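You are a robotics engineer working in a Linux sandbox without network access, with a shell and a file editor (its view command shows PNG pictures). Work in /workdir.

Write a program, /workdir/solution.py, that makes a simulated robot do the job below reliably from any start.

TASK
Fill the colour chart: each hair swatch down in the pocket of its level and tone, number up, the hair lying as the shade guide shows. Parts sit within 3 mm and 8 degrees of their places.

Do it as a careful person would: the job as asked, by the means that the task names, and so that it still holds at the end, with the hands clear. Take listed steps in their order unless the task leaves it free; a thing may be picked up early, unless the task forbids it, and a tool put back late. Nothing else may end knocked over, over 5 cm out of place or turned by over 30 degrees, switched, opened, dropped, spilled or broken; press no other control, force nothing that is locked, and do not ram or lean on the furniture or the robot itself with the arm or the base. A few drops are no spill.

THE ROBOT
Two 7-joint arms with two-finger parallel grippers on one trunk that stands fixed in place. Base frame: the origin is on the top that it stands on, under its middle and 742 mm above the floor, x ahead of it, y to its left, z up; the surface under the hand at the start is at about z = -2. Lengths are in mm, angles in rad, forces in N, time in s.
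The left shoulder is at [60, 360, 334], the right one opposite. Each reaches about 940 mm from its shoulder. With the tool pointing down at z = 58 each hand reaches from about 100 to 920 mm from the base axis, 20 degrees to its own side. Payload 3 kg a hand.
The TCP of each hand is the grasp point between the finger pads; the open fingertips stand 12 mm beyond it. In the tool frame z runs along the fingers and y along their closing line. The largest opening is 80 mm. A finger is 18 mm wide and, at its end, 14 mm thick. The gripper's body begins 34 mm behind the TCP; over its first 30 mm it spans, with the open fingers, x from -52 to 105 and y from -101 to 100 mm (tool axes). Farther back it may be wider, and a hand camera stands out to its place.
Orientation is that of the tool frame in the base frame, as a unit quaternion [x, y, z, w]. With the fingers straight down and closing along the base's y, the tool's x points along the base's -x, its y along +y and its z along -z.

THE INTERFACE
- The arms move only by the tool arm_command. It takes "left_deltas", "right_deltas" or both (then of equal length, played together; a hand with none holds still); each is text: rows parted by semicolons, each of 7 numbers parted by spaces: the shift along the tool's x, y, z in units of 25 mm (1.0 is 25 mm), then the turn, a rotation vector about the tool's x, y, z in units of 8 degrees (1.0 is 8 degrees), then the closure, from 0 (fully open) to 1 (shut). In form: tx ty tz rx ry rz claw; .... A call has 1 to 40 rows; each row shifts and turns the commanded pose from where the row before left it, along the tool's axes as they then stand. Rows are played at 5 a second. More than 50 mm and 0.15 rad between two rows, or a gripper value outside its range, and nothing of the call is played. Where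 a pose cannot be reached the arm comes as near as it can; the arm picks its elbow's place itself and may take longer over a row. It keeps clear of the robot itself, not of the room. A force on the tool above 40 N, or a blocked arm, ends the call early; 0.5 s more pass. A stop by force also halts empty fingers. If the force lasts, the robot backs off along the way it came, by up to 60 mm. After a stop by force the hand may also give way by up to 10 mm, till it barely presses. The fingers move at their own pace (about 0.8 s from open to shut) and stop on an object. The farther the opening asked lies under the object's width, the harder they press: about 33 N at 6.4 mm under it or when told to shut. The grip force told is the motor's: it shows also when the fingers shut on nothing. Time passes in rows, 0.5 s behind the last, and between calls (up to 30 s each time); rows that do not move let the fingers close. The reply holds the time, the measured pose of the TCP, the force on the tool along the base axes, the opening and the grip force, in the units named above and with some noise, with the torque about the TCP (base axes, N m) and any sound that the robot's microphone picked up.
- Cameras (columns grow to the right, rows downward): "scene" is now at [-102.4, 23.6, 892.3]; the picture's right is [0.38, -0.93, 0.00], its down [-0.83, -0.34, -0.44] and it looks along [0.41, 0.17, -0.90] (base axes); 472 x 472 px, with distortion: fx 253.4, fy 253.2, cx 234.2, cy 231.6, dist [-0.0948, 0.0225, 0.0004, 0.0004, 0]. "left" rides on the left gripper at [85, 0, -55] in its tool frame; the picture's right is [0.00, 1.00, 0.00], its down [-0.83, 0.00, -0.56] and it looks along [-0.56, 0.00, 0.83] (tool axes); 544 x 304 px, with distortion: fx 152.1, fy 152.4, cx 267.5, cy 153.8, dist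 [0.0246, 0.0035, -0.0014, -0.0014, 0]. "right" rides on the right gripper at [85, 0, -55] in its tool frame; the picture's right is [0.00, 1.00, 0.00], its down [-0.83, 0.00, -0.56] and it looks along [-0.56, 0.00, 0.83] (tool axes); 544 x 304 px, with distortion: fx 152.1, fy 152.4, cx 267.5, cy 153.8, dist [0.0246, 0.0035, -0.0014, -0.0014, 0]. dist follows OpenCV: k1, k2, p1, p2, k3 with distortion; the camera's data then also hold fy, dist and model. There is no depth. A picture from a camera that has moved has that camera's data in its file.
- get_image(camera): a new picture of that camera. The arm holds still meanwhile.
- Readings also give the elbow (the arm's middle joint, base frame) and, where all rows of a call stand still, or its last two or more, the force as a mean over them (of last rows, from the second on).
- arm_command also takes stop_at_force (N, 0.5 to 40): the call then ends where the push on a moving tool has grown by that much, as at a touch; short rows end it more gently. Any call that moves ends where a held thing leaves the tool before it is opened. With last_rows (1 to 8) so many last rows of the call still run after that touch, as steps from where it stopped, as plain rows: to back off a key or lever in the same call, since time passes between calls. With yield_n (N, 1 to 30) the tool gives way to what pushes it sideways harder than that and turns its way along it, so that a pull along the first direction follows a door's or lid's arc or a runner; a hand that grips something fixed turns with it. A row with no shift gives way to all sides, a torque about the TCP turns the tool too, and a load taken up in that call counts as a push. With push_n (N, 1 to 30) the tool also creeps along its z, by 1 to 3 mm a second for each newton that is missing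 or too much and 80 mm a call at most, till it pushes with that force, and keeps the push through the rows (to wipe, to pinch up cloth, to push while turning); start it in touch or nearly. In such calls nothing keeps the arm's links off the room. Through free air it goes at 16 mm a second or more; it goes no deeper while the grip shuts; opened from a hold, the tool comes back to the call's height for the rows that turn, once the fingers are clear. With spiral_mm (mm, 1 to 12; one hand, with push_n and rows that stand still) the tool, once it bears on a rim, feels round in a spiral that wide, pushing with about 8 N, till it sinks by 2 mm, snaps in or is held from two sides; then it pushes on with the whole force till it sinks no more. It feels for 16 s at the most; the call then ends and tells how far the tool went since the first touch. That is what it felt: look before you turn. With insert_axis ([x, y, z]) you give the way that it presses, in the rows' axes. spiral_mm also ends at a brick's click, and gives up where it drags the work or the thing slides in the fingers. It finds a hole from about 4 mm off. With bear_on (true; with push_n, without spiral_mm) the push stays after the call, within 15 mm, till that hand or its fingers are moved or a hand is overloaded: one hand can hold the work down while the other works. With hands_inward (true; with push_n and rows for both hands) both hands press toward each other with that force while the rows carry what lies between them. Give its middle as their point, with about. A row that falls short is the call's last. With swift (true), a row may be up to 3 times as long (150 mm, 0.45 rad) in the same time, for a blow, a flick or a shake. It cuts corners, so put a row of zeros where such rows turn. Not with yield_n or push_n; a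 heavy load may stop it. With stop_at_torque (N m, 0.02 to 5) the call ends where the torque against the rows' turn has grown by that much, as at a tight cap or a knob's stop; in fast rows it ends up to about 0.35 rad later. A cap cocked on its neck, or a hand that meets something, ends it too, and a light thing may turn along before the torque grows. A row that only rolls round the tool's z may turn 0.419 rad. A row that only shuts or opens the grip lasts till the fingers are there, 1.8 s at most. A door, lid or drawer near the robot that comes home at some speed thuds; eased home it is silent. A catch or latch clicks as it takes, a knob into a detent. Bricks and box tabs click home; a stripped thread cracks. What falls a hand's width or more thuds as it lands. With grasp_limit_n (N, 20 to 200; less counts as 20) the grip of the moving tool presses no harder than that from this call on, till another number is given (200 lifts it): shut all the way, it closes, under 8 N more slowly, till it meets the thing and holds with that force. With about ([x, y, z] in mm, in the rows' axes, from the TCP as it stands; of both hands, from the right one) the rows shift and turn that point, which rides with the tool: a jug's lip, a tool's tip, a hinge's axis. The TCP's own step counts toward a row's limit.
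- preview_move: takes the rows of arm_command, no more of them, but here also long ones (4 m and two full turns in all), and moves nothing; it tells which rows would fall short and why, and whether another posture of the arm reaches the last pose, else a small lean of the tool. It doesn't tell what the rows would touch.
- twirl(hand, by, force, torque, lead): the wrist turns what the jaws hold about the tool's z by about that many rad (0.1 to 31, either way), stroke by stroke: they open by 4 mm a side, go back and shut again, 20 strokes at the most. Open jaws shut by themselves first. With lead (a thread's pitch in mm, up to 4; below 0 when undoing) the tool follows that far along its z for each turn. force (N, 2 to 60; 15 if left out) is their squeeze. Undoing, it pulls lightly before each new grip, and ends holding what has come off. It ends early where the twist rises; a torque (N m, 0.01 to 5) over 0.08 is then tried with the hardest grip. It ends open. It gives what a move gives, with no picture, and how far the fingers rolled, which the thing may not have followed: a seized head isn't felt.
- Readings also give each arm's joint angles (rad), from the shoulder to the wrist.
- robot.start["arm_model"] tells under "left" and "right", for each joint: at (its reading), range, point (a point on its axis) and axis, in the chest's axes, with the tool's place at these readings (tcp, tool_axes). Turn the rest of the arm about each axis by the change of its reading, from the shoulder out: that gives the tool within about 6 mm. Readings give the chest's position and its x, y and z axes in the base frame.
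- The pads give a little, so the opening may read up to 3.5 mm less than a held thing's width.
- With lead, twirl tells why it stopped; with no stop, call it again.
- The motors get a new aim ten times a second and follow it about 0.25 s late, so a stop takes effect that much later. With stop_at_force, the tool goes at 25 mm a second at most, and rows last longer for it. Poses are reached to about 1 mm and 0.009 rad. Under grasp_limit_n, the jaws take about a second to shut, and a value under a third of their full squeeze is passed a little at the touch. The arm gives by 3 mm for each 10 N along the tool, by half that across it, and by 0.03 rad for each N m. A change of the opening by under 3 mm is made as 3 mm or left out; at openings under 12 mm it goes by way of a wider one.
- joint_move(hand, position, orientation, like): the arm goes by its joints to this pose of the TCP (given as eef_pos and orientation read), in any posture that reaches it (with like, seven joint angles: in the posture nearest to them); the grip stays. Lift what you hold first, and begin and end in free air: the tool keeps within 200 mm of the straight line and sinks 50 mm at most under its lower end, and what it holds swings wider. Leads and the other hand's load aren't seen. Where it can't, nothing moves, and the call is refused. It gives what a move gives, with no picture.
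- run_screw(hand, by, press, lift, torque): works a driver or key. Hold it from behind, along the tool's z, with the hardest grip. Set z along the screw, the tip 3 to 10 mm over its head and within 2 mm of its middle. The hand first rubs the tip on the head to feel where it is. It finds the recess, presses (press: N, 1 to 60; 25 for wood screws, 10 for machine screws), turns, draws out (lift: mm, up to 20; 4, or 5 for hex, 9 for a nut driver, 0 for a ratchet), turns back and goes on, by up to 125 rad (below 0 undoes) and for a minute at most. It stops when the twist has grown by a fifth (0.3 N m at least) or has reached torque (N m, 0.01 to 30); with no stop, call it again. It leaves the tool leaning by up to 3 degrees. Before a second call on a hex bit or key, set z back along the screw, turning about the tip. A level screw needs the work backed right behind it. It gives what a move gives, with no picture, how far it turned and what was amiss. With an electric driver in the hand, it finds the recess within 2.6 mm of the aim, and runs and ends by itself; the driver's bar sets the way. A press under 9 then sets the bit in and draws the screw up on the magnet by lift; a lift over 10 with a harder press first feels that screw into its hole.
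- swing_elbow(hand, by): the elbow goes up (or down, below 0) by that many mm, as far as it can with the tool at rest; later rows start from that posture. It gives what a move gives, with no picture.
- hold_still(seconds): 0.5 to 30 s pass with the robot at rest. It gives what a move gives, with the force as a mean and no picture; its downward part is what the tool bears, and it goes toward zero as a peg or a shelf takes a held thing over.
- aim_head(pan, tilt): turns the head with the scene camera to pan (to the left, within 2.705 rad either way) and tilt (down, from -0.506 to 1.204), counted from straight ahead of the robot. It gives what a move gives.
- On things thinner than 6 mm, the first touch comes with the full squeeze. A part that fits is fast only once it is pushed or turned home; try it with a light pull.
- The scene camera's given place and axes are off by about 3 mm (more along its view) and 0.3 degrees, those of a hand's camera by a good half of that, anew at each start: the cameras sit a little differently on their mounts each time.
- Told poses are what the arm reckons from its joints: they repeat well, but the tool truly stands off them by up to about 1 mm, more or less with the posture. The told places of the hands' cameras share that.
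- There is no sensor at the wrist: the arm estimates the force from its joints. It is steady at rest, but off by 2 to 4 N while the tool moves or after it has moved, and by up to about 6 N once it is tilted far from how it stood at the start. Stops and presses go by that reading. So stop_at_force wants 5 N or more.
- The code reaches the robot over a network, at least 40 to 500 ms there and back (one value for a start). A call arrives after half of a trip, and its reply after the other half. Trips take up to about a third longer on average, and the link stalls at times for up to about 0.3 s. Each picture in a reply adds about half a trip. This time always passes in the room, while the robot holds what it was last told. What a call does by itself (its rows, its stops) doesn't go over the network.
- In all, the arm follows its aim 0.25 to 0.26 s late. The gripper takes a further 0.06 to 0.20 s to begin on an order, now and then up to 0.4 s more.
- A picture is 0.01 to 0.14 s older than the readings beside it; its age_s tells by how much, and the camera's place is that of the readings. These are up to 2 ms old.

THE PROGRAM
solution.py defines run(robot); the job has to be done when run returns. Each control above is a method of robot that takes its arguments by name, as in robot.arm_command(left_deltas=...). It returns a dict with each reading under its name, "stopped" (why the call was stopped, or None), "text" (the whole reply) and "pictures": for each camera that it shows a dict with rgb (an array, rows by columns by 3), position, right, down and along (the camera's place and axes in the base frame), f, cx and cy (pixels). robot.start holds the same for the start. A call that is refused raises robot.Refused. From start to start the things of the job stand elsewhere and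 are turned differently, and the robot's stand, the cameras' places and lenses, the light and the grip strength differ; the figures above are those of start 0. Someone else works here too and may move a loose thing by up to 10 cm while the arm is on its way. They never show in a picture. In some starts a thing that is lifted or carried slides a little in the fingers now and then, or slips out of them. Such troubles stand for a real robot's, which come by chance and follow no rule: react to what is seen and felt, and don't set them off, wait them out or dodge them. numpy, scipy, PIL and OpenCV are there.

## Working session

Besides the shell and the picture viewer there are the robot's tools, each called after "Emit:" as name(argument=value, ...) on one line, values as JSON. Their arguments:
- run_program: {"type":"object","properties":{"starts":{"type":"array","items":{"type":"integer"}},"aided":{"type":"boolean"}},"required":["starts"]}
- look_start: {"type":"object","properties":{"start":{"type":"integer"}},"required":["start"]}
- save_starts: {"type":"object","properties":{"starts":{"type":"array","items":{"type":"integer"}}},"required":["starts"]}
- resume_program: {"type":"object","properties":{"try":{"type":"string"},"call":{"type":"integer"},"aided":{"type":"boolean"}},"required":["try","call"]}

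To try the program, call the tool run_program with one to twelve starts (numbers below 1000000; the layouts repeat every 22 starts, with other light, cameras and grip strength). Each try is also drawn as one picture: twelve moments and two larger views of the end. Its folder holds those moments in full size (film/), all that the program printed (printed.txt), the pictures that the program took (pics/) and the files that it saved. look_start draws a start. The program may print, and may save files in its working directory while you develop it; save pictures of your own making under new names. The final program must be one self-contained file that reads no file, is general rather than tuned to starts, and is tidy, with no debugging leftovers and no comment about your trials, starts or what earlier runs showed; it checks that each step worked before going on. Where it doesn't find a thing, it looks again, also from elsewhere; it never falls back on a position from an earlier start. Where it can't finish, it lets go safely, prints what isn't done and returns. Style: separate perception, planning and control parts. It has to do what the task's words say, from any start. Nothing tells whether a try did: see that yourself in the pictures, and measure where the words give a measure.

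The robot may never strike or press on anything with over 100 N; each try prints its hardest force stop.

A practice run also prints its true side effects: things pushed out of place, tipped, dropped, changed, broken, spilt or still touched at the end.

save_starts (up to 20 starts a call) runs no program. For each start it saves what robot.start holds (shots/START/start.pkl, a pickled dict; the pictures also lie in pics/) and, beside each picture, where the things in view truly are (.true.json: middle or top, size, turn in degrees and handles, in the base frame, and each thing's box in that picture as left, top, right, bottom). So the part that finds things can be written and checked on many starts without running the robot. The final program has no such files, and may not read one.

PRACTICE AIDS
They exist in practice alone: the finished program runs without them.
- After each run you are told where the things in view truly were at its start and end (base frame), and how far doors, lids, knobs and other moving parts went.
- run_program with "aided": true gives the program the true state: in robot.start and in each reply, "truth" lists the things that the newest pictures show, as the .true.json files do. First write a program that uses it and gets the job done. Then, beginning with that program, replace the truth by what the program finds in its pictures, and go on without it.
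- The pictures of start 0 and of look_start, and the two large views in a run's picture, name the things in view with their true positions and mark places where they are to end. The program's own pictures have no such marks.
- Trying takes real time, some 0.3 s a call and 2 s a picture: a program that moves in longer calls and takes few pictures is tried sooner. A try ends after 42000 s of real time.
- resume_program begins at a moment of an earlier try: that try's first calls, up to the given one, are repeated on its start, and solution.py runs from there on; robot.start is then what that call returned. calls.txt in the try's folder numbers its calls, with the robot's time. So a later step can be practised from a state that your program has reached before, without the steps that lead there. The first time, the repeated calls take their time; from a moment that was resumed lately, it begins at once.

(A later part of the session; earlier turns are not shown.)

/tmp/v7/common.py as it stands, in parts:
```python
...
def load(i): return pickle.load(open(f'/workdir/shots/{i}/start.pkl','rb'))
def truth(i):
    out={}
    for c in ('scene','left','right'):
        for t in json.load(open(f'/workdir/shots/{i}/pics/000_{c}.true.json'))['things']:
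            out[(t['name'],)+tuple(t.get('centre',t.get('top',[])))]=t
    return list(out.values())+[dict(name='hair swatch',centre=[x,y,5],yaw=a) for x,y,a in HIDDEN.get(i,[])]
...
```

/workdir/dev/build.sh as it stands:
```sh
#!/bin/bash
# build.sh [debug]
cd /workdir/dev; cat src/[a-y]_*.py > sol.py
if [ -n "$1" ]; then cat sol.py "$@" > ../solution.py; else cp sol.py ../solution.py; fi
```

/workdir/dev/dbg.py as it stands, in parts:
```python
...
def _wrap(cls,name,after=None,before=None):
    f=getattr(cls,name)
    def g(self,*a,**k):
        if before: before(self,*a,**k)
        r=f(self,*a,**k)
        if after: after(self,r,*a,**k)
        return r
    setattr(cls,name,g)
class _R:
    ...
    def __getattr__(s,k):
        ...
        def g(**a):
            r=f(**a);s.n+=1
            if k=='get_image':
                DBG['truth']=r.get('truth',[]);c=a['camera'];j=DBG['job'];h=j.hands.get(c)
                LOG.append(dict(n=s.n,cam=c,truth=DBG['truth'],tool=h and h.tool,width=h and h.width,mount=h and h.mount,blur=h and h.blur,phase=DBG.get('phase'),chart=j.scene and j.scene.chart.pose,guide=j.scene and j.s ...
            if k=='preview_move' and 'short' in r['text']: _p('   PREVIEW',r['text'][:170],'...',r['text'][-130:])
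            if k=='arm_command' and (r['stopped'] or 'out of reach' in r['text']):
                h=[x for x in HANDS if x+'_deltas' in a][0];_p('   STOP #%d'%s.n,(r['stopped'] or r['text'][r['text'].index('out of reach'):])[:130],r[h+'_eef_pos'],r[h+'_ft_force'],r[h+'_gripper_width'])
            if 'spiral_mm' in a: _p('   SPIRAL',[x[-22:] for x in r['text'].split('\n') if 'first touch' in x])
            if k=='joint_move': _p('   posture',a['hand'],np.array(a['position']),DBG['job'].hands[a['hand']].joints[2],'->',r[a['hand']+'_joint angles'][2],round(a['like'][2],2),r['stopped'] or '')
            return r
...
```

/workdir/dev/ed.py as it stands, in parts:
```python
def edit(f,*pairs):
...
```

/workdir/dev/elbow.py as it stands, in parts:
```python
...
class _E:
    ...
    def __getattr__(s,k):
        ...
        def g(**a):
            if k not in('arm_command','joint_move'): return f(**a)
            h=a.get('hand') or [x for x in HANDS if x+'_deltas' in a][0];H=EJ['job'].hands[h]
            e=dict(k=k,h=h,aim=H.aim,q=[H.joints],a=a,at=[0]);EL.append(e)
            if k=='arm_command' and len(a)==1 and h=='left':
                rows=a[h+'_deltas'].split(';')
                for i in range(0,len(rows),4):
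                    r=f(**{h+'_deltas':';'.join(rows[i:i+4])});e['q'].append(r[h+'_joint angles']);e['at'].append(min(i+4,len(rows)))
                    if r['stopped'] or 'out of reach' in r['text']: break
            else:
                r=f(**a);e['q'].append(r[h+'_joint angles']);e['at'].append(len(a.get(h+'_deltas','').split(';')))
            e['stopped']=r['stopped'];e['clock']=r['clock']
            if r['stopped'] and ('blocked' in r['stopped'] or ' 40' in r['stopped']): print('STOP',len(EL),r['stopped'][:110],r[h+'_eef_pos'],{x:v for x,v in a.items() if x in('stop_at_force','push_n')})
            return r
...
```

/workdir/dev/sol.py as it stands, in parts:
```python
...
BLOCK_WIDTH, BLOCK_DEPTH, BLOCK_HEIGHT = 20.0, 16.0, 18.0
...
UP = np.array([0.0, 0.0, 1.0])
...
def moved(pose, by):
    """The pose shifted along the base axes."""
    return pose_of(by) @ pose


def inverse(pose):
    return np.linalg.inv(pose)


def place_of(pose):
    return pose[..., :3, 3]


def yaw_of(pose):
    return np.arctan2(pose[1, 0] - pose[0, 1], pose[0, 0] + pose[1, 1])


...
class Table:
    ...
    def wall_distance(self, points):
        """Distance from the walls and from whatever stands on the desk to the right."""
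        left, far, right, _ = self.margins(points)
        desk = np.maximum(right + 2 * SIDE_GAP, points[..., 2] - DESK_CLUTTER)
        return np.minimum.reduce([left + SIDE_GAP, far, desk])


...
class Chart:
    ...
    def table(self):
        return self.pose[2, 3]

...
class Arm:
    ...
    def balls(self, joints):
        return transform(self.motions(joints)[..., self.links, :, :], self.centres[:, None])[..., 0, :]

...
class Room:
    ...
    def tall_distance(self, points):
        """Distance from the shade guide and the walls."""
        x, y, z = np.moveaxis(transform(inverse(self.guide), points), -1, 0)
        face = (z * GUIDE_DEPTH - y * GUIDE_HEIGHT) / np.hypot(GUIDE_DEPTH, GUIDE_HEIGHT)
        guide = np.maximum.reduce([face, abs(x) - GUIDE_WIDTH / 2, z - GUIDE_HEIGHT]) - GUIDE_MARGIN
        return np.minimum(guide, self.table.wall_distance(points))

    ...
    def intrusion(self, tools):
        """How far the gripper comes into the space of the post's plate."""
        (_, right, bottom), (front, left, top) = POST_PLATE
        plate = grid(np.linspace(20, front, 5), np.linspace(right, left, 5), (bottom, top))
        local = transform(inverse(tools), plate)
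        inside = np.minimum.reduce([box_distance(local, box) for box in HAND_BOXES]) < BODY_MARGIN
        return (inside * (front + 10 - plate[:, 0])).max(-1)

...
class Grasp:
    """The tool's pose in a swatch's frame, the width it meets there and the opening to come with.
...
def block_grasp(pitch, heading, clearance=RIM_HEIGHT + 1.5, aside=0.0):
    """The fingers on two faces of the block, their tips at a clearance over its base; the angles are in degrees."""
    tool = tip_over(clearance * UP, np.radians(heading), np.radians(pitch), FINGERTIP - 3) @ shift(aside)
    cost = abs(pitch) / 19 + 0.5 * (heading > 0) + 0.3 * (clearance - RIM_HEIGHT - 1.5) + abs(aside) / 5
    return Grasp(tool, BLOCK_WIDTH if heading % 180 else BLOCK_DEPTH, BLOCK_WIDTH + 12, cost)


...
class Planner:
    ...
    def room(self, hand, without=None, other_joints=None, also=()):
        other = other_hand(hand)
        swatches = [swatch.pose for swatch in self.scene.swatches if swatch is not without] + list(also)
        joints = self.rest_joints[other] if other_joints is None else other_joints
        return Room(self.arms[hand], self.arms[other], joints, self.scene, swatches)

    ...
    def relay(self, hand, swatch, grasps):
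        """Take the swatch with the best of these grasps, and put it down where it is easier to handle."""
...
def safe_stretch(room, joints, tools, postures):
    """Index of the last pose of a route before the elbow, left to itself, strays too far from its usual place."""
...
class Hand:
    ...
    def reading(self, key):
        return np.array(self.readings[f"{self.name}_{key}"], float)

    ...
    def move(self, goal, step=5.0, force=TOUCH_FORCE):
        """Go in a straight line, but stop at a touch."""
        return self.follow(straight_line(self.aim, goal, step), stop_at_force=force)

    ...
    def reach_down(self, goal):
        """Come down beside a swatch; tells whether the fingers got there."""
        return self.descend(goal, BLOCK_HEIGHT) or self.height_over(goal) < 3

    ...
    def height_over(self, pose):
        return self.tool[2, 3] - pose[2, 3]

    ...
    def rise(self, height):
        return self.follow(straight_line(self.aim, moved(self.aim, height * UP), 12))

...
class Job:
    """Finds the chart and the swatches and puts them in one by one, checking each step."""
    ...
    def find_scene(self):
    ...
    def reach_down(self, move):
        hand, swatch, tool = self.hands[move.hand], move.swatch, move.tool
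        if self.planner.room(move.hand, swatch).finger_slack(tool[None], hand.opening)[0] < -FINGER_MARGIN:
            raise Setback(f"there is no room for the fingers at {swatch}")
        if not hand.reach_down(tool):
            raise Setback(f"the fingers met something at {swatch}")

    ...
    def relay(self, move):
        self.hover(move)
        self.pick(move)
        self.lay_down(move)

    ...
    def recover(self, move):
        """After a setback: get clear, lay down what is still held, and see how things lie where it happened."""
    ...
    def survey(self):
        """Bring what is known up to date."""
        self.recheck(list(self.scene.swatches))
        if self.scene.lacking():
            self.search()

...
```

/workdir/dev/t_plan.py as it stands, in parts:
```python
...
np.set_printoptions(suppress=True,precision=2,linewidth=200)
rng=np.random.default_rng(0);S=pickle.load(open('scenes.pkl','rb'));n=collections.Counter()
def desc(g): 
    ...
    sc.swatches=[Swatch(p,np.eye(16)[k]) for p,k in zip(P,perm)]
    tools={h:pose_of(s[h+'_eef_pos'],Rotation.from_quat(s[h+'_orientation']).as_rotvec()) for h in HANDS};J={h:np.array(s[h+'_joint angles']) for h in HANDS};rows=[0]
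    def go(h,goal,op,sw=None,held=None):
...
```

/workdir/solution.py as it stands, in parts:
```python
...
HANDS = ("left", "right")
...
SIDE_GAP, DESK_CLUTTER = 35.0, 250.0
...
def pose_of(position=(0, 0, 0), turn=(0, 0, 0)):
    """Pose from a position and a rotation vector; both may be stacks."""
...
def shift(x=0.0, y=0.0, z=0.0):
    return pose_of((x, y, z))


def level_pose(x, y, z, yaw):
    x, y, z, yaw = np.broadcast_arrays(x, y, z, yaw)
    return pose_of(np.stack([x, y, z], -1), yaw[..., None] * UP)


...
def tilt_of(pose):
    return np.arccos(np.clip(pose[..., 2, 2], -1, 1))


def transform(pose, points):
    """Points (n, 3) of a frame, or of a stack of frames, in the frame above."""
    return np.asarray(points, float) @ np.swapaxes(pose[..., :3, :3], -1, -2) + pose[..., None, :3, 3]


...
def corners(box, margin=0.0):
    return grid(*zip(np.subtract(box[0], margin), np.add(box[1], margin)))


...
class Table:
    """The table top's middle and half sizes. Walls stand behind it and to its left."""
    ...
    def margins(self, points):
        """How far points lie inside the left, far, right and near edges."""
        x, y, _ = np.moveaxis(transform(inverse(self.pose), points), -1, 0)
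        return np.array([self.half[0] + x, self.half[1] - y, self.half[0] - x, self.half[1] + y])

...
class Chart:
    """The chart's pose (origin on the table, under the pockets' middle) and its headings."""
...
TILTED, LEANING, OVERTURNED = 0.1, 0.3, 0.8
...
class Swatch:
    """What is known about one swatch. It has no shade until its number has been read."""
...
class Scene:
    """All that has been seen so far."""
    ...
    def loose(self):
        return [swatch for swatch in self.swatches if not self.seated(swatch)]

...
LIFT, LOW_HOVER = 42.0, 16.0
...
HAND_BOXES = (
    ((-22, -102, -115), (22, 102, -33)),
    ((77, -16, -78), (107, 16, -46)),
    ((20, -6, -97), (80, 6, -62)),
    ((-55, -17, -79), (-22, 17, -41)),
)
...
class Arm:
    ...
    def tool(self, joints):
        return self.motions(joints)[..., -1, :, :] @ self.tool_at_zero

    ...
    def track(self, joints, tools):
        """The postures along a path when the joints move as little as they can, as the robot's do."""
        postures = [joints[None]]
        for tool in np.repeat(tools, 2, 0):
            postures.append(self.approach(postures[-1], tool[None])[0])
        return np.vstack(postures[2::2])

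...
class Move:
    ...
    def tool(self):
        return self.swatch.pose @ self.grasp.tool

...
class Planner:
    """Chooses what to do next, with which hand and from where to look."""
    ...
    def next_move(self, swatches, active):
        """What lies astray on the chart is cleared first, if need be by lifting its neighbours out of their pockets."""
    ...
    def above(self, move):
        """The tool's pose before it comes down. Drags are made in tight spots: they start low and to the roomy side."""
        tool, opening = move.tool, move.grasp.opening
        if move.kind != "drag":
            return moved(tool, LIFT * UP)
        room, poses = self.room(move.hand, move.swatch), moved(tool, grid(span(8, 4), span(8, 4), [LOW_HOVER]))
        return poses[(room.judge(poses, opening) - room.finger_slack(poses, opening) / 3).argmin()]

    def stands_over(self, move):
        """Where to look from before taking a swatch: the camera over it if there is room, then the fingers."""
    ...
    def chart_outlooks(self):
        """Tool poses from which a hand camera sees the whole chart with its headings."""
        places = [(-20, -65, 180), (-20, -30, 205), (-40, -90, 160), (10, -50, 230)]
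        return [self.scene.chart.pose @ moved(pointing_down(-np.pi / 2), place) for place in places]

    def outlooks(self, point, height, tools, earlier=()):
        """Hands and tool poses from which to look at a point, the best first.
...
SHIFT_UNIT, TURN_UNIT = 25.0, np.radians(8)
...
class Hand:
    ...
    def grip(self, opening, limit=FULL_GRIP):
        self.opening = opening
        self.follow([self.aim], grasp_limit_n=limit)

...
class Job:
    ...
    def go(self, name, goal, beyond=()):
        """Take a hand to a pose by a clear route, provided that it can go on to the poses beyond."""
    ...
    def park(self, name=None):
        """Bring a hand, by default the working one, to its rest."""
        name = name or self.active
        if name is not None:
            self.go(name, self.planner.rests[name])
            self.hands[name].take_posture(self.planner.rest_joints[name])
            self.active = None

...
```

```bash
cd /workdir/dev; cat ed.py; cat > e11.py <<'E'
from ed import edit
edit('c',
"GUIDE_MARGIN = 9.0\n", "GUIDE_MARGIN = 9.0\nWALL_MARGIN, ELBOW_DRIFT = 30.0, 30.0\n",
"""        gaps += [self.tall_distance(balls[:, moving]) - arm.radii[moving] - 10]
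""", """        gaps += [self.tall_distance(balls[:, moving]) - arm.radii[moving] - 10, self.wall_slack(balls)[:, None]]
""",
"""    def body_slack(self, tools, joints):
""", """    def wall_slack(self, balls):
        \"\"\"Room to spare between the walls and the balls of the arm's links beyond the shoulder.\"\"\"
        return (self.table.wall_distance(balls) - self.arm.radii)[:, 3:].min(-1) - WALL_MARGIN

    def body_slack(self, tools, joints):
""",
"""        return np.array([reached - 0.5, fingers, body, -room.intrusion(tools), *load])
""", """        walls = room.wall_slack(arm.balls(postures)) - ELBOW_DRIFT
        return np.array([reached - 0.5, fingers, body, walls, -room.intrusion(tools), *load])
""",
"""    turn is how far the tool pitches before it lets go again.
""", """    turn is how far the tool pitches before it lets go again; over_hair tells that one finger closes just above the hair.
""",
"""    turn: float = 0.0

""", """    turn: float = 0.0
    over_hair: bool = False

""",
"""    return Grasp(tool, BLOCK_WIDTH if heading % 180 else BLOCK_DEPTH, BLOCK_WIDTH + 12, cost)
""", """    if heading % 180:
        return Grasp(tool, BLOCK_WIDTH, BLOCK_WIDTH + 12, cost)
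    return Grasp(tool, BLOCK_DEPTH, BLOCK_DEPTH + 8, cost, over_hair=True)
""")
edit('d',
"PAD_GIVE = 0.8\n", "PAD_GIVE = 0.8\nHAIR_GAP = 1.0\n",
"""    def touch_down(self, goal, doubt):
""", """    def reach_over_hair(self, goal):
        \"\"\"Feel for the hair and stand just clear of it, so that the closing jaws can't wedge on it.\"\"\"
        self.touch_down(goal, 2)
        arrived, clear = self.height_over(goal) < 2, moved(self.tool, HAIR_GAP * UP)
        for _ in range(5):
            if self.height_over(clear) < -0.3:
                self.rise(-self.height_over(clear))
        return arrived

    def touch_down(self, goal, doubt):
""",
"def take_posture(self, joints):", "def take_posture(self, joints, tolerance=0.1):",
"[1:] if change > 0.1 else ()", "[1:] if change > tolerance else ()")
edit('e',
"""        if safe_stretch(room, hand.joints, tools, postures) < len(tools) - 1:
            hand.take_posture(postures[0])
""", """        stretch = safe_stretch(room, hand.joints, tools, postures)
        if stretch < len(tools) - 1:
            hand.take_posture(postures[0], 0.1 if stretch else 0.02)
""",
"""        if not hand.reach_down(tool):
""", """        if not (hand.reach_over_hair if move.grasp.over_hair else hand.reach_down)(tool):
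""")
E
python e11.py; cat > ex18.py <<'E'

def _run(robot):
    job=Job(robot);job.find_scene();key=round(robot.start['pictures']['scene']['position'][0],1)
    rng=np.random.default_rng(int(abs(key)*10));sc,pl=job.scene,job.planner;job.survey()
    Z=[];G={}
    _wrap(Hand,'reach_over_hair',before=lambda s,g:G.update(g=g,on=1))
    _wrap(Hand,'follow',lambda s,r,p,**k:G.get('on') and (Z.append('%.1f/%.0f%s'%(s.height_over(G['g']),s.reading('ft_force')[2],'!'+s.readings['stopped'].split(' at ')[1][:5] if 'its limit' in str(s.readings['stopped']) else '')),k.get('grasp_limit_n') and (Z.append('w%.1f'%s.width),G.update(on=0))))
    n=0
    for k in range(400):
        if n>=22: break
        sw=sc.swatches[rng.integers(len(sc.swatches))];name='left' if n<11 else 'right'
        v=(rng.choice([0,0,-12,-12,12,-24,20,32,44,44]),rng.choice([0,180]),14.5);v+=(rng.choice([0,0,-7,7])*(v[0]==0),)
        if not sw.level: continue
        m=pl.relay(name,sw,[block_grasp(*v)])
        if m.cost>12: continue
        n+=1;Z.clear()
        try: job.relay(m);r='ok %s %.0f'%(place_of(inverse(m.target)@sw.pose)[:2].round(),np.degrees(yaw_of(inverse(m.target)@sw.pose)))
        except Setback as e: r=str(e);G.update(on=0);job.recover(m)
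        print('R',*map(int,v),*Z,r)
E
./build.sh dbg.py ex18.py
```

```text
def edit(f,*pairs):
    p='/workdir/dev/src/'+[n for n in __import__('os').listdir('/workdir/dev/src') if n.startswith(f+'_')][0] if len(f)==1 else f
    s=open(p).read()
    for a,b in zip(pairs[::2],pairs[1::2]):
        if isinstance(a,tuple):
            assert s.count(a[0])==1,(s.count(a[0]),a[0]);i=s.index(a[0]);j=s.index(a[1],i+1) if a[1] else len(s);s=s[:i]+b+s[j:]
        else:
            assert s.count(a)==1,(s.count(a),a);s=s.replace(a,b)
    open(p,'w').write(s)
```

Emit:
run_program(starts=[2565,2556], aided=true)

```text
start 2565: the program ran to its end; ended at 673 s after 454 calls; force stops 0; side effects: none; picture: runs/059_start2565/film.png
truly, at the start (base frame, mm): hair swatch middle [200.0, -316.0, 6.0], turned -119.0 degrees; hair swatch middle [611.0, -324.0, 6.0], turned -122.0 degrees; hair swatch middle [212.0, 129.0, 6.0], turned 44.0 degrees; hair swatch middle [353.0, -358.0, 6.0], turned 167.0 degrees; hair swatch middle [136.0, 110.0, 6.0], turned -76.0 degrees; hair swatch middle [167.0, -205.0, 6.0], turned -146.0 degrees; hair swatch middle [323.0, -285.0, 6.0], turned -132.0 degrees; hair swatch middle [50.0, 209.0, 6.0], turned -73.0 degrees; hair swatch middle [259.0, 68.0, 6.0], turned -79.0 degrees; hair swatch middle [144.0, -118.0, 6.0], turned -56.0 degrees; hair swatch middle [473.0, -289.0, 6.0], turned -162.0 degrees; hair swatch middle [188.0, 224.0, 6.0], turned 90.0 degrees; hair swatch middle [465.0, -410.0, 6.0], turned -55.0 degrees; hair swatch middle [366.0, 184.0, 6.0], turned -87.0 degrees; hair swatch middle [404.0, -273.0, 6.0], turned -146.0 degrees; hair swatch middle [394.0, 302.0, 6.0], turned 43.0 degrees
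truly, at the end (base frame, mm): hair swatch middle [227.0, 115.0, 6.0], turned -1.0 degrees; hair swatch middle [136.0, 110.0, 6.0], turned -76.0 degrees; hair swatch middle [180.0, -227.0, 6.0], turned -90.0 degrees; hair swatch middle [305.0, 131.0, 6.0], turned 45.0 degrees; hair swatch middle [319.0, 257.0, 6.0], turned 45.0 degrees; hair swatch middle [146.0, -122.0, 6.0], turned -113.0 degrees; hair swatch middle [471.0, -241.0, 6.0], turned 180.0 degrees; hair swatch middle [188.0, 224.0, 6.0], turned 90.0 degrees; hair swatch middle [382.0, 147.0, 6.0], turned -135.0 degrees; hair swatch middle [436.0, -328.0, 6.0], turned -43.0 degrees; hair swatch middle [467.0, 331.0, 6.0], turned 0.0 degrees; shade guide middle [638.0, -52.0, 130.0], turned -79.0 degrees
1.6/1.9) 6.3(0.98/1.6/2.2) 8.4(0.98/1.3/1.1) 1.6s
R 12 0 14 0 -0.8/5 -0.6/2 0.2/2 0.2/2 w14.8 swatch 8.3 has slipped
 593.2 #402 RELAY 8.4 right cost 5.2 [ 479.3 -307.3   -3.3] -162.4 h0 p12 op24 turn0 [ 471.1 -261.4   -2.9] 180.0
 598.2    read 8.6(0.99/1.8/2.9) 8.4(0.98/1.6/2.1) 4.6(0.99/1.7/5.0) 1.4s
 601.0    read 8.6(0.98/1.4/1.5) 8.4(0.98/1.2/0.9) 0.5s
 601.0    STOP #409 stopped in row 14 (right hand): the force on the tool changed by as much as was asked; the commanded pose now lies on the row's li [480.4, -307.6, 24.6] [0.0, -1.0, 2.4] 23.8
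 606.8    grip 14.8
 609.5    STOP #415 stopped in row 15 (right hand): the force on the tool changed by as much as was asked; the commanded pose now lies on the row's li [472.5, -261.1, 25.5] [-0.2, -2.4, 2.5] 14.8
 615.5    read 8.4(0.98/1.2/0.9) 0.3s
R 12 0 14 0 -1.3/2 0.0/1 0.0/1 w14.8 ok [-0. -1.] -0
 615.5 #418 RELAY 8.1 right cost 5.8 [238.  152.4  -2.3] -90.0 h0 p0 op24 turn0 [238.8 153.1  -2.9] -90.0
 621.4    read 8.1(0.99/2.1/3.9) 10.4(0.97/1.0/0.7) 10.3(0.99/2.0/5.1) 1.2s
 624.1    read 8.1(0.97/1.0/0.5) 0.2s
 624.1    STOP #425 stopped in row 13 (right hand): the force on the tool changed by as much as was asked; the commanded pose now lies on the row's li [237.9, 145.4, 23.8] [-0.3, -1.5, 1.6] 23.8
 629.2    grip 14.8
 631.6    STOP #431 stopped in row 16 (right hand): the force on the tool changed by as much as was asked; the commanded pose now lies on the row's li [239.3, 145.8, 24.8] [-0.3, -0.4, 2.2] 14.8
 637.6    read 8.1(0.97/1.0/0.5) 0.2s
 637.6 #434 look [239. 156.   6.] 0 
 639.5    read 8.1(0.99/1.8/2.7) 10.4(0.98/1.0/0.7) 10.3(0.99/1.7/3.3) 1.1s
R 0 0 14 7 -0.6/2 0.5/1 0.8/2 w14.8 ok [-2. -0.] -0
 639.5 #437 RELAY 8.1 right cost 6.9 [238.6 155.   -3.2] -90.0 h180 p0 op24 turn0 [227.6 134.   -2.9] -0.0
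 639.5    posture right [237.8 220.3  80.4] 0.255 -> 0.024 -0.0 
 648.6    read 4.3(0.99/1.4/3.0) 8.1(0.99/2.1/4.1) 10.3(0.99/1.8/4.5) 1.3s
 651.2    read 8.1(0.98/1.2/0.8) 0.3s
 651.2    STOP #445 stopped in row 14 (right hand): the force on the tool changed by as much as was asked; the commanded pose now lies on the row's li [239.1, 147.8, 24.0] [-0.2, -1.5, 2.6] 23.8
 656.6    grip 14.8
 666.8    STOP #451 stopped in row 14 (right hand): the force on the tool changed by as much as was asked; the commanded pose now lies on the row's li [235.1, 134.8, 25.2] [-0.2, -1.7, 2.7] 14.8
 672.6    read 8.1(0.97/1.2/0.9) 0.3s
R 0 180 14 -7 -0.0/3 1.0/1 1.1/1 w14.8 ok [-1.  1.] -0
cpu 105 pics 88

start 2556: the program ran to its end; ended at 738 s after 432 calls; force stops 1, the hardest at 40 N; side effects: none; picture: runs/059_start2556/film.png
truly, at the start (base frame, mm): hair swatch middle [519.0, -273.0, 3.0], turned 116.0 degrees; hair swatch middle [444.0, -196.0, 3.0], turned -47.0 degrees; hair swatch middle [401.0, 339.0, 3.0], turned 28.0 degrees; hair swatch middle [339.0, -255.0, 3.0], turned -1.0 degrees; hair swatch middle [439.0, 241.0, 3.0], turned 58.0 degrees; hair swatch middle [415.0, -291.0, 3.0], turned 32.0 degrees; hair swatch middle [145.0, -14.0, 3.0], turned 63.0 degrees; hair swatch middle [169.0, 113.0, 3.0], turned 19.0 degrees; hair swatch middle [260.0, 292.0, 3.0], turned -52.0 degrees; hair swatch middle [552.0, 148.0, 3.0], turned 84.0 degrees; hair swatch middle [151.0, -93.0, 3.0], turned -55.0 degrees; hair swatch middle [524.0, 234.0, 3.0], turned -66.0 degrees; hair swatch middle [235.0, -221.0, 3.0], turned 145.0 degrees; hair swatch middle [254.0, 168.0, 3.0], turned -128.0 degrees; hair swatch middle [297.0, -416.0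, 3.0], turned -166.0 degrees; hair swatch middle [588.0, 299.0, 3.0], turned 72.0 degrees
truly, at the end (base frame, mm): hair swatch middle [471.0, -229.0, 3.0], turned 0.0 degrees; hair swatch middle [326.0, 337.0, 3.0], turned 0.0 degrees; hair swatch middle [352.0, -224.0, 3.0], turned 135.0 degrees; hair swatch middle [446.0, 254.0, 3.0], turned 45.0 degrees; hair swatch middle [390.0, -305.0, 3.0], turned 45.0 degrees; hair swatch middle [145.0, -14.0, 3.0], turned 63.0 degrees; hair swatch middle [169.0, 113.0, 3.0], turned 19.0 degrees; hair swatch middle [285.0, 257.0, 3.0], turned -90.0 degrees; hair swatch middle [552.0, 148.0, 3.0], turned 84.0 degrees; hair swatch middle [153.0, -139.0, 3.0], turned -90.0 degrees; hair swatch middle [526.0, 251.0, 3.0], turned 135.0 degrees; hair swatch middle [235.0, -221.0, 3.0], turned 145.0 degrees; hair swatch middle [283.0, 177.0, 3.0], turned -90.0 degrees; hair swatch middle [588.0, 299.0, 3.0], turned 72.0 degrees; shade guide middle [686.0, -10.0, 127.0], turned -91.0 degrees
as asked; the commanded pose now lies on the row's li [506.8, -368.5, 22.1] [-3.1, 0.0, 2.6] 23.8
 646.5    grip 14.7
 649.2    STOP #383 stopped in row 15 (right hand): the force on the tool changed by as much as was asked; the commanded pose now lies on the row's li [508.6, -368.2, 23.0] [-2.7, -1.4, 2.2] 14.7
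 655.6    read 4.1(0.98/1.2/1.5) 0.2s
R -12 0 14 0 0.3/3 1.3/2 1.3/2 w14.7 ok [0. 0.] -1
 655.6 #386 RELAY 6.3 right cost 8.1 [ 376.1 -319.9   -5.2] 135.1 h180 p32 op24 turn0 [ 375.4 -291.2   -6.2] 45.0
 659.9    read 6.1(0.99/1.5/2.1) 6.3(0.98/1.5/1.7) 8.6(0.98/1.6/1.7) 1.7s
 663.4    read 6.3(0.98/1.5/1.6) 0.2s
 663.4    STOP #393 stopped in row 14 (right hand): the force on the tool changed by as much as was asked; the commanded pose now lies on the row's li [374.8, -317.9, 23.4] [-1.0, -0.6, 1.8] 24.7
 669.6    grip 14.7
 675.2    STOP #399 stopped in row 15 (right hand): the force on the tool changed by as much as was asked; the commanded pose now lies on the row's li [376.6, -290.0, 24.4] [-1.8, -0.7, 1.0] 14.7
 681.4    read 6.3(0.98/1.5/1.6) 0.3s
R 32 180 14 0 -1.0/2 0.3/1 0.0/1 w14.7 ok [ 0. -0.] -1
 681.4 #402 RELAY 8.6 right cost 7.6 [ 301.2 -435.6   -6.5] -166.0 h180 p-24 op24 turn0 [ 426.3 -446.3   -6.2] 180.0
 688.1    read 8.6(0.97/1.0/0.5) 0.3s
 688.1    STOP #406 stopped in row 13 (right hand): the force on the tool changed by as much as was asked; the commanded pose now lies on the row's li [301.8, -435.4, 23.5] [-1.2, -0.7, 3.2] 24.6
 695.0    grip 14.7
 698.6    STOP #413 stopped in row 15 (right hand): the force on the tool changed by as much as was asked; the commanded pose now lies on the row's li [428.8, -447.1, 25.0] [-3.8, -2.3, 2.3] 14.7
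 704.9    read 8.6(0.95/1.0/0.5) 0.2s
R -24 180 14 0 0.6/3 1.1/2 2.1/0 2.0/0 w14.7 ok [-1.  0.] -0
 704.9 #416 RELAY 6.6 right cost 5.0 [307.1 163.1  -6.1] 135.3 h0 p0 op24 turn0 [302.4 177.7  -6.2] -90.0
 715.4    read 6.6(0.99/2.4/3.3) 1.1s
 718.5    read 6.6(0.97/1.3/0.8) 0.3s
 718.5    STOP #423 stopped in row 12 (right hand): the force on the tool passed its limit at 40 N (the readings are from after the stop); the command [307.9, 162.4, 20.9] [-1.8, -0.3, 1.9] 24.7
 724.2    grip 14.8
 730.8    STOP #429 stopped in row 16 (right hand): the force on the tool changed by as much as was asked; the commanded pose now lies on the row's li [303.3, 178.5, 22.0] [-1.2, 0.4, 2.7] 14.8
 737.4    read 6.6(0.97/1.3/0.9) 0.3s
R 0 0 14 0 -0.1/2!40 N  1.1/1 1.1/1 w14.8 ok [1. 0.] -0
cpu 83 pics 81
```

```bash
cd /workdir; grep -h '^R ' runs/059_*/printed.txt; grep -h "its limit\|blocked" runs/059_*/printed.txt | cut -c1-200; grep -c posture runs/059_*/printed.txt
```

```text
R -24 0 14 0 -2.5/5 -2.3/3 -2.4/3 -2.3/-0 -1.4/0 -1.5/0 w14.7 ok [-3.  1.] 0
R 0 180 14 0 -0.1/2 0.7/1 1.1/2 w14.8 ok [-1.  1.] 2
R 44 180 14 0 -1.2/3 -1.0/0 0.3/-0 0.3/-0 w14.7 ok [-1. -1.] 0
R 20 180 14 0 -1.8/6 -1.8/6 -1.8/3 -1.6/2 -1.5/1 -0.6/0 -0.8/0 w14.7 ok [-1. -0.] 0
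R 20 0 14 0 -0.4/2 0.5/0 0.5/0 w14.7 ok [1. 0.] -0
R 32 180 14 0 0.7/0 1.4/-1 1.3/-1 w14.7 ok [-1. -0.] -1
R 32 0 14 0 -0.9/2 0.1/0 0.5/1 w14.7 ok [-1. -0.] 0
R 20 180 14 0 -0.2/0 0.7/-1 0.8/-1 w14.7 ok [-1.  1.] 0
R 12 180 14 0 -1.3/1 0.0/0 0.0/0 w14.7 ok [-1. -1.] 0
R 12 0 14 0 -1.9/7 -1.8/5 -1.7/3 -1.5/2 -1.5/1 -0.6/0 -0.7/0 w14.7 ok [-1.  0.] -0
R -12 180 14 0 -0.8/2 0.3/0 0.4/0 w14.7 ok [2. 0.] -0
R 44 0 14 0 swatch 4.1 isn't where it was thought to be
R -12 0 14 0 -1.4/1 -0.4/1 -0.3/1 w14.7 ok [ 0. -0.] -0
R -12 180 14 0 -1.4/10 -1.3/8 -1.3/7 -1.4/5 -1.3/3 -1.3/3 -0.6/4 w14.8 ok [ 0. -0.] 0
R 0 0 14 7 0.3/0 1.2/0 1.2/0 w14.8 ok [0. 0.] -0
R -12 0 14 0 -0.5/1 0.2/-1 0.2/-2 0.2/-2 0.4/-2 1.2/-2 w14.7 ok [-1.  0.] -0
R 12 0 14 0 -1.2/2 -1.1/2 0.3/1 0.3/1 w14.7 ok [0. 0.] -1
R 0 0 14 7 -0.5/3 0.1/0 0.2/0 0.2/0 1.1/0 1.0/1 w14.8 ok [-1. -0.] 0
R -12 0 14 0 0.3/3 1.3/2 1.3/2 w14.7 ok [0. 0.] -1
R 32 180 14 0 -1.0/2 0.3/1 0.0/1 w14.7 ok [ 0. -0.] -1
R -24 180 14 0 0.6/3 1.1/2 2.1/0 2.0/0 w14.7 ok [-1.  0.] -0
R 0 0 14 0 -0.1/2!40 N  1.1/1 1.1/1 w14.8 ok [1. 0.] -0
R -12 0 14 0 -1.6/1 -0.5/-1 -0.6/-1 w14.8 ok [ 1. -0.] -0
R 44 0 14 0 0.8/-2 0.9/-2 1.6/-3 3.0/-2 w14.8 ok [1. 1.] 0
R -12 180 14 0 -3.2/4 -3.2/4 -2.9/2 -1.8/0 -1.8/0 w14.8 ok [2. 1.] -0
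R 0 180 14 0 0.6/-1 1.6/-1 1.5/-1 w14.8 ok [8. 2.] 22
R 12 0 14 0 -0.7/2 -0.1/-3 0.0/-3 1.1/-3 1.0/-2 w14.8 ok [2. 0.] -0
R -12 0 14 0 -1.3/4 -1.3/3 -1.2/1 -1.2/0 -1.2/-0 -0.3/-3 -0.3/-3 w14.8 the swatch has slipped out
R 44 0 14 0 -1.1/0 -0.3/1 -0.2/-1 w14.8 ok [-0.  0.] 0
R -12 0 14 0 -0.7/2 0.2/0 0.2/0 w14.8 ok [-1.  0.] 1
R 12 180 14 0 -1.5/5 -1.4/2 -1.3/2 -1.3/2 -1.2/-2 -0.5/-3 -0.4/-3 w14.8 ok [4. 1.] -8
R 44 180 14 0 0.1/3 1.3/1 1.8/4 w14.8 ok [ 1. -1.] 0
R 44 180 14 0 -0.0/2 1.0/1 1.5/2 w14.8 ok [-1. -0.] -0
R -24 0 14 0 -0.5/2 0.8/2 0.7/2 w14.8 ok [-0.  0.] -0
R 0 0 14 7 0.8/2 0.9/2 2.5/1 2.4/1 w14.8 ok [2. 0.] 1
R -12 180 14 0 -0.3/2 0.9/1 0.8/1 w14.8 ok [ 1. -1.] 1
R 32 180 14 0 1.2/4 2.2/2 2.1/2 w14.8 ok [1. 0.] -0
R -12 180 14 0 -2.0/2 -1.1/1 -1.1/1 w14.8 ok [ 2. -0.] -0
R 12 0 14 0 -0.3/4 0.7/2 0.7/2 w14.8 ok [-0. -0.] 0
R 44 180 14 0 1.0/3 1.9/1 2.3/2 w14.8 ok [-1.  0.] 1
R 12 0 14 0 -0.8/5 -0.6/2 0.2/2 0.2/2 w14.8 swatch 8.3 has slipped
R 12 0 14 0 -1.3/2 0.0/1 0.0/1 w14.8 ok [-0. -1.] -0
R 0 0 14 7 -0.6/2 0.5/1 0.8/2 w14.8 ok [-2. -0.] -0
R 0 180 14 -7 -0.0/3 1.0/1 1.1/1 w14.8 ok [-1.  1.] -0
 718.5    STOP #423 stopped in row 12 (right hand): the force on the tool passed its limit at 40 N (the readings are from after the stop); the command [307.9, 162.4, 20.9] [-1.8, -0.3, 1.9] 24.7
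runs/059_start2556/printed.txt:12
runs/059_start2565/printed.txt:14
```

```bash
cd /workdir/dev; cat > e12.py <<'E'
from ed import edit
edit('c',
"""    tolerance = 2 if tilt_of(pose) < TILTED else 5
    return [replace(grasp, tool=frame @ grasp.tool, tolerance=tolerance) for grasp in grasps]
""", """    leeway = {} if tilt_of(pose) < TILTED else {"tolerance": 5, "opening": BLOCK_WIDTH + 12}
    return [replace(grasp, tool=frame @ grasp.tool, **leeway) for grasp in grasps]
""",
"""    turn is how far the tool pitches before it lets go again; over_hair tells that one finger closes just above the hair.
""", """    turn is how far the tool pitches before it lets go again; with over_hair, one finger closes just above the hair.
""")
edit('d', "self.touch_down(goal, 2)\n", "self.touch_down(goal, 4)\n")
E
python e12.py; ./build.sh; python lint.py; cp final_v10.py ../solution.py
cat > t_wall.py <<'E'
# t_wall.py MODULE 'layouts' 'shifts': job's routes on a kinematic stand-in, with the left wall moved nearer
import sys,importlib,time,pickle
from common import load,truth
M=importlib.import_module(sys.argv[1]);globals().update({k:v for k,v in vars(M).items() if not k.startswith('__')})
np.set_printoptions(suppress=True,precision=1,linewidth=200);S=pickle.load(open('scenes.pkl','rb'))
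class Fake:
    class Refused(Exception): pass
    def __init__(s,st): s.start=dict(st);s.Q=[];s.P=[];s.nj=s.rows=s.calls=0
    def out(s,h,P,q):
        s.q[h]=q;s.T[h]=P
        return {h+'_eef_pos':place_of(P),h+'_orientation':Rotation.from_matrix(P[:3,:3]).as_quat(),h+'_joint angles':q,'stopped':None,'text':''}
    def preview_move(s,**a): return {'text':''}
    def arm_command(s,**a):
        h=[x for x in HANDS if x+'_deltas' in a][0];P=[s.T[h]]
        R=np.array([r.split() for r in a[h+'_deltas'].split(';')],float)
        for r in R: P.append(P[-1]@pose_of(r[:3]*25,r[3:6]*TURN_UNIT))
        q=s.arms[h].track(s.q[h],np.array(P));s.rows+=len(R);s.calls+=1;s.P+=P
        if h=='left': s.Q+=list(q)
        return {**s.out(h,P[-1],q[-1]),h+'_gripper_width':80*(1-R[-1,6])}
    def joint_move(s,hand,like,**k):
        s.nj+=1;q=s.arms[hand].track(np.array(like),np.array([s.T[hand]]*3))[-1]
        if hand=='left': s.Q.append(q)
        return s.out(hand,s.T[hand],q)
for i,d in itertools.product(eval(sys.argv[2]),eval(sys.argv[3])):
    t0=time.time();R=Fake(load(i));job=Job(R);R.arms=job.arms;R.q={h:job.hands[h].joints for h in HANDS};R.T={h:job.hands[h].tool for h in HANDS}
    c,g,o=S[i];sc=job.scene=Scene(Table(o[0]@shift(d/2),o[1]-(d/2,0)),Chart(c),g);pl=job.planner=Planner(job.arms,sc);log=[]
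    P=[level_pose(*t['centre'][:2],c[2,3],np.radians(t['yaw']))@shift(0,20) for t in truth(i) if t['name']=='hair swatch']
    def attempt(tag,f):
        try: f();return True
        except Setback: log.append('NO-'+tag)
    for h in HANDS: attempt('park',lambda:job.park(h))
    for h in HANDS: attempt('chart',lambda:job.go(h,pl.chart_outlooks()[0]))
    attempt('park',job.park)
    for p in sorted(P,key=lambda p:p[1,3])[::2]:
        any(attempt('look',lambda:job.go(n,t)) for n,t in pl.outlooks(place_of(p)+18*UP,65,{h:job.hands[h].tool for h in HANDS}))
    sc.swatches=[Swatch(p,np.eye(16)[k]) for p,k in zip(P,np.random.default_rng(i).permutation(16))]
    for k in range(32):
        if not sc.loose(): break
        m=pl.next_move(sc.swatches,job.active)
        if m.kind is None: log.append('STUCK%s'%[place_of(w.pose)[:2].round() for w in sc.loose()]);break
        H=job.hands[m.hand];H.opening=m.grasp.opening;end=m.target@m.grasp.tool;planned=replace(m,swatch=replace(m.swatch))
        if m.kind!='insert': log.append('%s%s%d'%(m.hand[0].upper(),m.kind[0],m.cost))
        def do():
            carry=m.kind in('insert','relay')
            for st in pl.stands_over(m): job.go(m.hand,st,[pl.above(m),m.tool]+[end]*(not carry))
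            H.move(m.tool)
            if carry:
                H.rise(LIFT);job.held=inverse(m.grasp.tool);sc.swatches.remove(m.swatch);H.grip(20)
                try: job.go(m.hand,moved(end,(LIFT-10*(m.kind=='insert'))*UP),[end])
                finally: job.held=None;sc.swatches.append(m.swatch)
            H.move(end);H.rise(LIFT-10*(m.kind=='insert'));m.swatch.pose=m.target
        if not attempt(m.kind,do): pl.failures.append(planned)
    attempt('park',job.park)
    arm=job.arms['left'];W=(sc.table.wall_distance(arm.balls(np.array(R.Q)))-arm.radii)[:,3:].min(1)
    C=sc.table.margins(transform(np.array(R.P),np.vstack([corners(b) for b in HAND_BOXES])))
    print('L%d shoulder-wall %.0f | links min %.0f at %s, <25: %d | hand left %.0f far %.0f | rows %d calls %d joint moves %d |'%(i,sc.table.margins(arm.shoulder[None])[0,0]+SIDE_GAP,W.min(),place_of(arm.tool(R.Q[W.argmin()])).round(),(W<25).sum(),C[0].min()+SIDE_GAP,C[1].min(),R.rows,R.calls,R.nj),*log,'%.0fs'%(time.time()-t0),flush=True)
E
export OMP_NUM_THREADS=1 OPENBLAS_NUM_THREADS=1
(python t_wall.py final_v10 '(6,13,20,21)' '(0,)' > ../tmp/wa.txt 2>&1 &  python t_wall.py sol '(6,13,20,21)' '(0,)' > ../tmp/wb.txt 2>&1; wait); cat ../tmp/wa.txt ../tmp/wb.txt
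```

```text
unused def run
long lines 0 of 2335
L6 shoulder-wall 185 | links min -4 at [396. 295. 397.], <25: 43 | hand left 121 far 162 | rows 1534 calls 183 joint moves 33 | Lr4 Rr7 Lt8 67s
L13 shoulder-wall 196 | links min -3 at [307. 323. 331.], <25: 25 | hand left 131 far 127 | rows 1442 calls 191 joint moves 26 | Rr3 Rr5 Lr5 Lr5 Lr10 56s
L20 shoulder-wall 253 | links min 9 at [323. 209. 334.], <25: 14 | hand left 174 far 180 | rows 1617 calls 180 joint moves 39 | Rr6 Rr7 Rt10 Ld19 Rr5 35s
L21 shoulder-wall 240 | links min 17 at [362. 306. 430.], <25: 4 | hand left 169 far 85 | rows 1260 calls 154 joint moves 34 | Rd16 17s
L6 shoulder-wall 185 | links min 36 at [469. 361. 437.], <25: 0 | hand left 89 far 109 | rows 1564 calls 174 joint moves 31 | Lr4 Rr7 Lt8 74s
L13 shoulder-wall 196 | links min 39 at [333. 360. 201.], <25: 0 | hand left 97 far 117 | rows 1484 calls 186 joint moves 24 | Rr3 Rr5 Lr5 Lr5 Lr10 65s
L20 shoulder-wall 253 | links min 36 at [355. 166. 356.], <25: 0 | hand left 174 far 180 | rows 1623 calls 180 joint moves 44 | Rr6 Rr7 Rt10 Ld19 Rr5 36s
L21 shoulder-wall 240 | links min 39 at [373. 183. 242.], <25: 0 | hand left 169 far 85 | rows 1264 calls 153 joint moves 27 | Rd16 17s
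```

```bash
cd /workdir/dev; export OMP_NUM_THREADS=1 OPENBLAS_NUM_THREADS=1
(python t_wall.py sol '(6,13,20,21,3,17)' '(30,55)' > ../tmp/wa.txt 2>&1 &  python t_wall.py sol '(0,1,2,3,4,5,7,8,9,10,11,12,14,15,16,17,18,19)' '(0,)' > ../tmp/wb.txt 2>&1; wait); cat ../tmp/wa.txt ../tmp/wb.txt
```

```text
Still running in the background as job /tmp/bash_jobs.1000/07571a79aca1 (pid 16198).
```

```bash
cat /tmp/bash_jobs.1000/07571a79aca1/stdout | sed 's/shoulder-wall/sw/; s/links min/min/; s/joint moves/jm/; s/  */ /g' | cut -c1-230
```

```text
L6 sw 155 | min 15 at [368. 391. 494.], <25: 25 | hand left 59 far 109 | rows 1564 calls 193 jm 48 | Lr4 Rr7 Lt8 74s
L6 sw 130 | min -10 at [368. 391. 494.], <25: 120 | hand left 34 far 109 | rows 1564 calls 197 jm 52 | Lr4 Rr7 Lt8 66s
L13 sw 166 | min 25 at [333. 360. 201.], <25: 1 | hand left 80 far 92 | rows 1493 calls 199 jm 38 | Rr3 Rr5 Lr5 Lr5 Lr10 63s
L13 sw 141 | min -0 at [333. 360. 201.], <25: 67 | hand left 55 far 92 | rows 1493 calls 203 jm 41 | Rr3 Rr5 Lr5 Lr5 Lr10 63s
L20 sw 223 | min 38 at [401. 270. 393.], <25: 0 | hand left 128 far 92 | rows 1636 calls 183 jm 49 | Rr6 Rr7 Rt10 Ld19 Rr5 39s
L20 sw 198 | min 35 at [430. 419. 482.], <25: 0 | hand left 77 far 92 | rows 1672 calls 184 jm 48 | Rr6 Rr7 Rt10 Ld19 Rr5 43s
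L21 sw 210 | min 39 at [368. 391. 494.], <25: 0 | hand left 139 far 85 | rows 1272 calls 153 jm 27 | Rd16 19s
L21 sw 185 | min 36 at [368. 391. 494.], <25: 0 | hand left 92 far 85 | rows 1292 calls 154 jm 25 | Rd16 23s
L3 sw 247 | min 36 at [354. 212. 275.], <25: 0 | hand left 135 far 82 | rows 1417 calls 161 jm 24 | Rr6 Rr7 23s
L3 sw 222 | min 36 at [415. 351. 340.], <25: 0 | hand left 84 far 82 | rows 1425 calls 162 jm 25 | Rr6 Rr7 26s
L17 sw 260 | min 35 at [349. 311. 434.], <25: 0 | hand left 133 far 45 | rows 1508 calls 170 jm 34 | Rr5 Rr6 Lr7 33s
L17 sw 235 | min 38 at [353. 210. 273.], <25: 0 | hand left 108 far 45 | rows 1510 calls 169 jm 30 | Rr5 Rr6 Lr7 34s
L0 sw 744 | min 145 at [679. 157. 61.], <25: 0 | hand left 146 far 46 | rows 1577 calls 187 jm 50 | Lr4 Rr6 Rt15 Lt27 Lt18 54s
L1 sw 432 | min 145 at [669. 145. 278.], <25: 0 | hand left 166 far 85 | rows 1688 calls 181 jm 31 | Rr4 Lr4 Rr6 Lr8 41s
L2 sw 411 | min 203 at [327. 422. 16.], <25: 0 | hand left 201 far 148 | rows 1502 calls 172 jm 14 | Rr3 Lr5 Rr6 32s
L3 sw 277 | min 38 at [365. 346. 439.], <25: 0 | hand left 165 far 82 | rows 1414 calls 163 jm 33 | Rr6 Rr7 23s
L4 sw 336 | min 98 at [367. 322. 417.], <25: 0 | hand left 193 far 151 | rows 1416 calls 163 jm 31 | Rr3 Rr3 32s
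L5 sw 376 | min 101 at [690. 116. 302.], <25: 0 | hand left 171 far 93 | rows 1510 calls 178 jm 53 | Rr4 Lr6 Lr6 35s
L7 sw 507 | min 136 at [283. 592. 74.], <25: 0 | hand left 133 far 149 | rows 1461 calls 171 jm 34 | Rr5 Lr5 Rt8 40s
L8 sw 305 | min 99 at [369. 391. 494.], <25: 0 | hand left 170 far 151 | rows 1424 calls 169 jm 15 | Rr5 Rr5 Lr6 31s
L9 sw 328 | min 54 at [660. 116. 271.], <25: 0 | hand left 186 far 47 | rows 1730 calls 188 jm 54 | Lr5 Lr5 Rp10 Rp11 Rr14 53s
L10 sw 378 | min 124 at [650. 133. 327.], <25: 0 | hand left 214 far 116 | rows 1326 calls 165 jm 44 | Lr5 Lr7 24s
L11 sw 370 | min 155 at [367. 309. 428.], <25: 0 | hand left 157 far 142 | rows 1574 calls 178 jm 50 | Lr3 Rr5 Rr5 Lr8 43s
L12 sw 514 | min 110 at [ 85. 590. 63.], <25: 0 | hand left 109 far 87 | rows 1465 calls 178 jm 31 | Lr8 Lr9 Lr10 Lr7 46s
L14 sw 695 | min 144 at [610. 598. 52.], <25: 0 | hand left 127 far 64 | rows 1766 calls 209 jm 45 | Lr3 Lr5 Rr6 Rr6 Rr7 Lt14 Lr8 Lp16 Lp11 82s
L15 sw 305 | min 90 at [368. 391. 494.], <25: 0 | hand left 167 far 150 | rows 1768 calls 206 jm 34 | Rr4 Lr5 Lr5 Lr6 Lr6 Rr6 Rt10 Lt11 102s
L16 sw 450 | min 88 at [206. 494. 60.], <25: 0 | hand left 188 far 175 | rows 1552 calls 163 jm 27 | Rr7 Lr7 22s
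L17 sw 290 | min 38 at [383. 298. 397.], <25: 0 | hand left 163 far 45 | rows 1508 calls 170 jm 33 | Rr5 Rr6 Lr7 33s
L18 sw 452 | min 77 at [259. 528. 59.], <25: 0 | hand left 135 far 131 | rows 1634 calls 174 jm 48 | Rr5 Lr6 Lr8 32s
L19 sw 501 | min 146 at [430. 579. 51.], <25: 0 | hand left 138 far 186 | rows 1423 calls 175 jm 66 | Lr4 Lr5 Rr7 Lr8 40s
```

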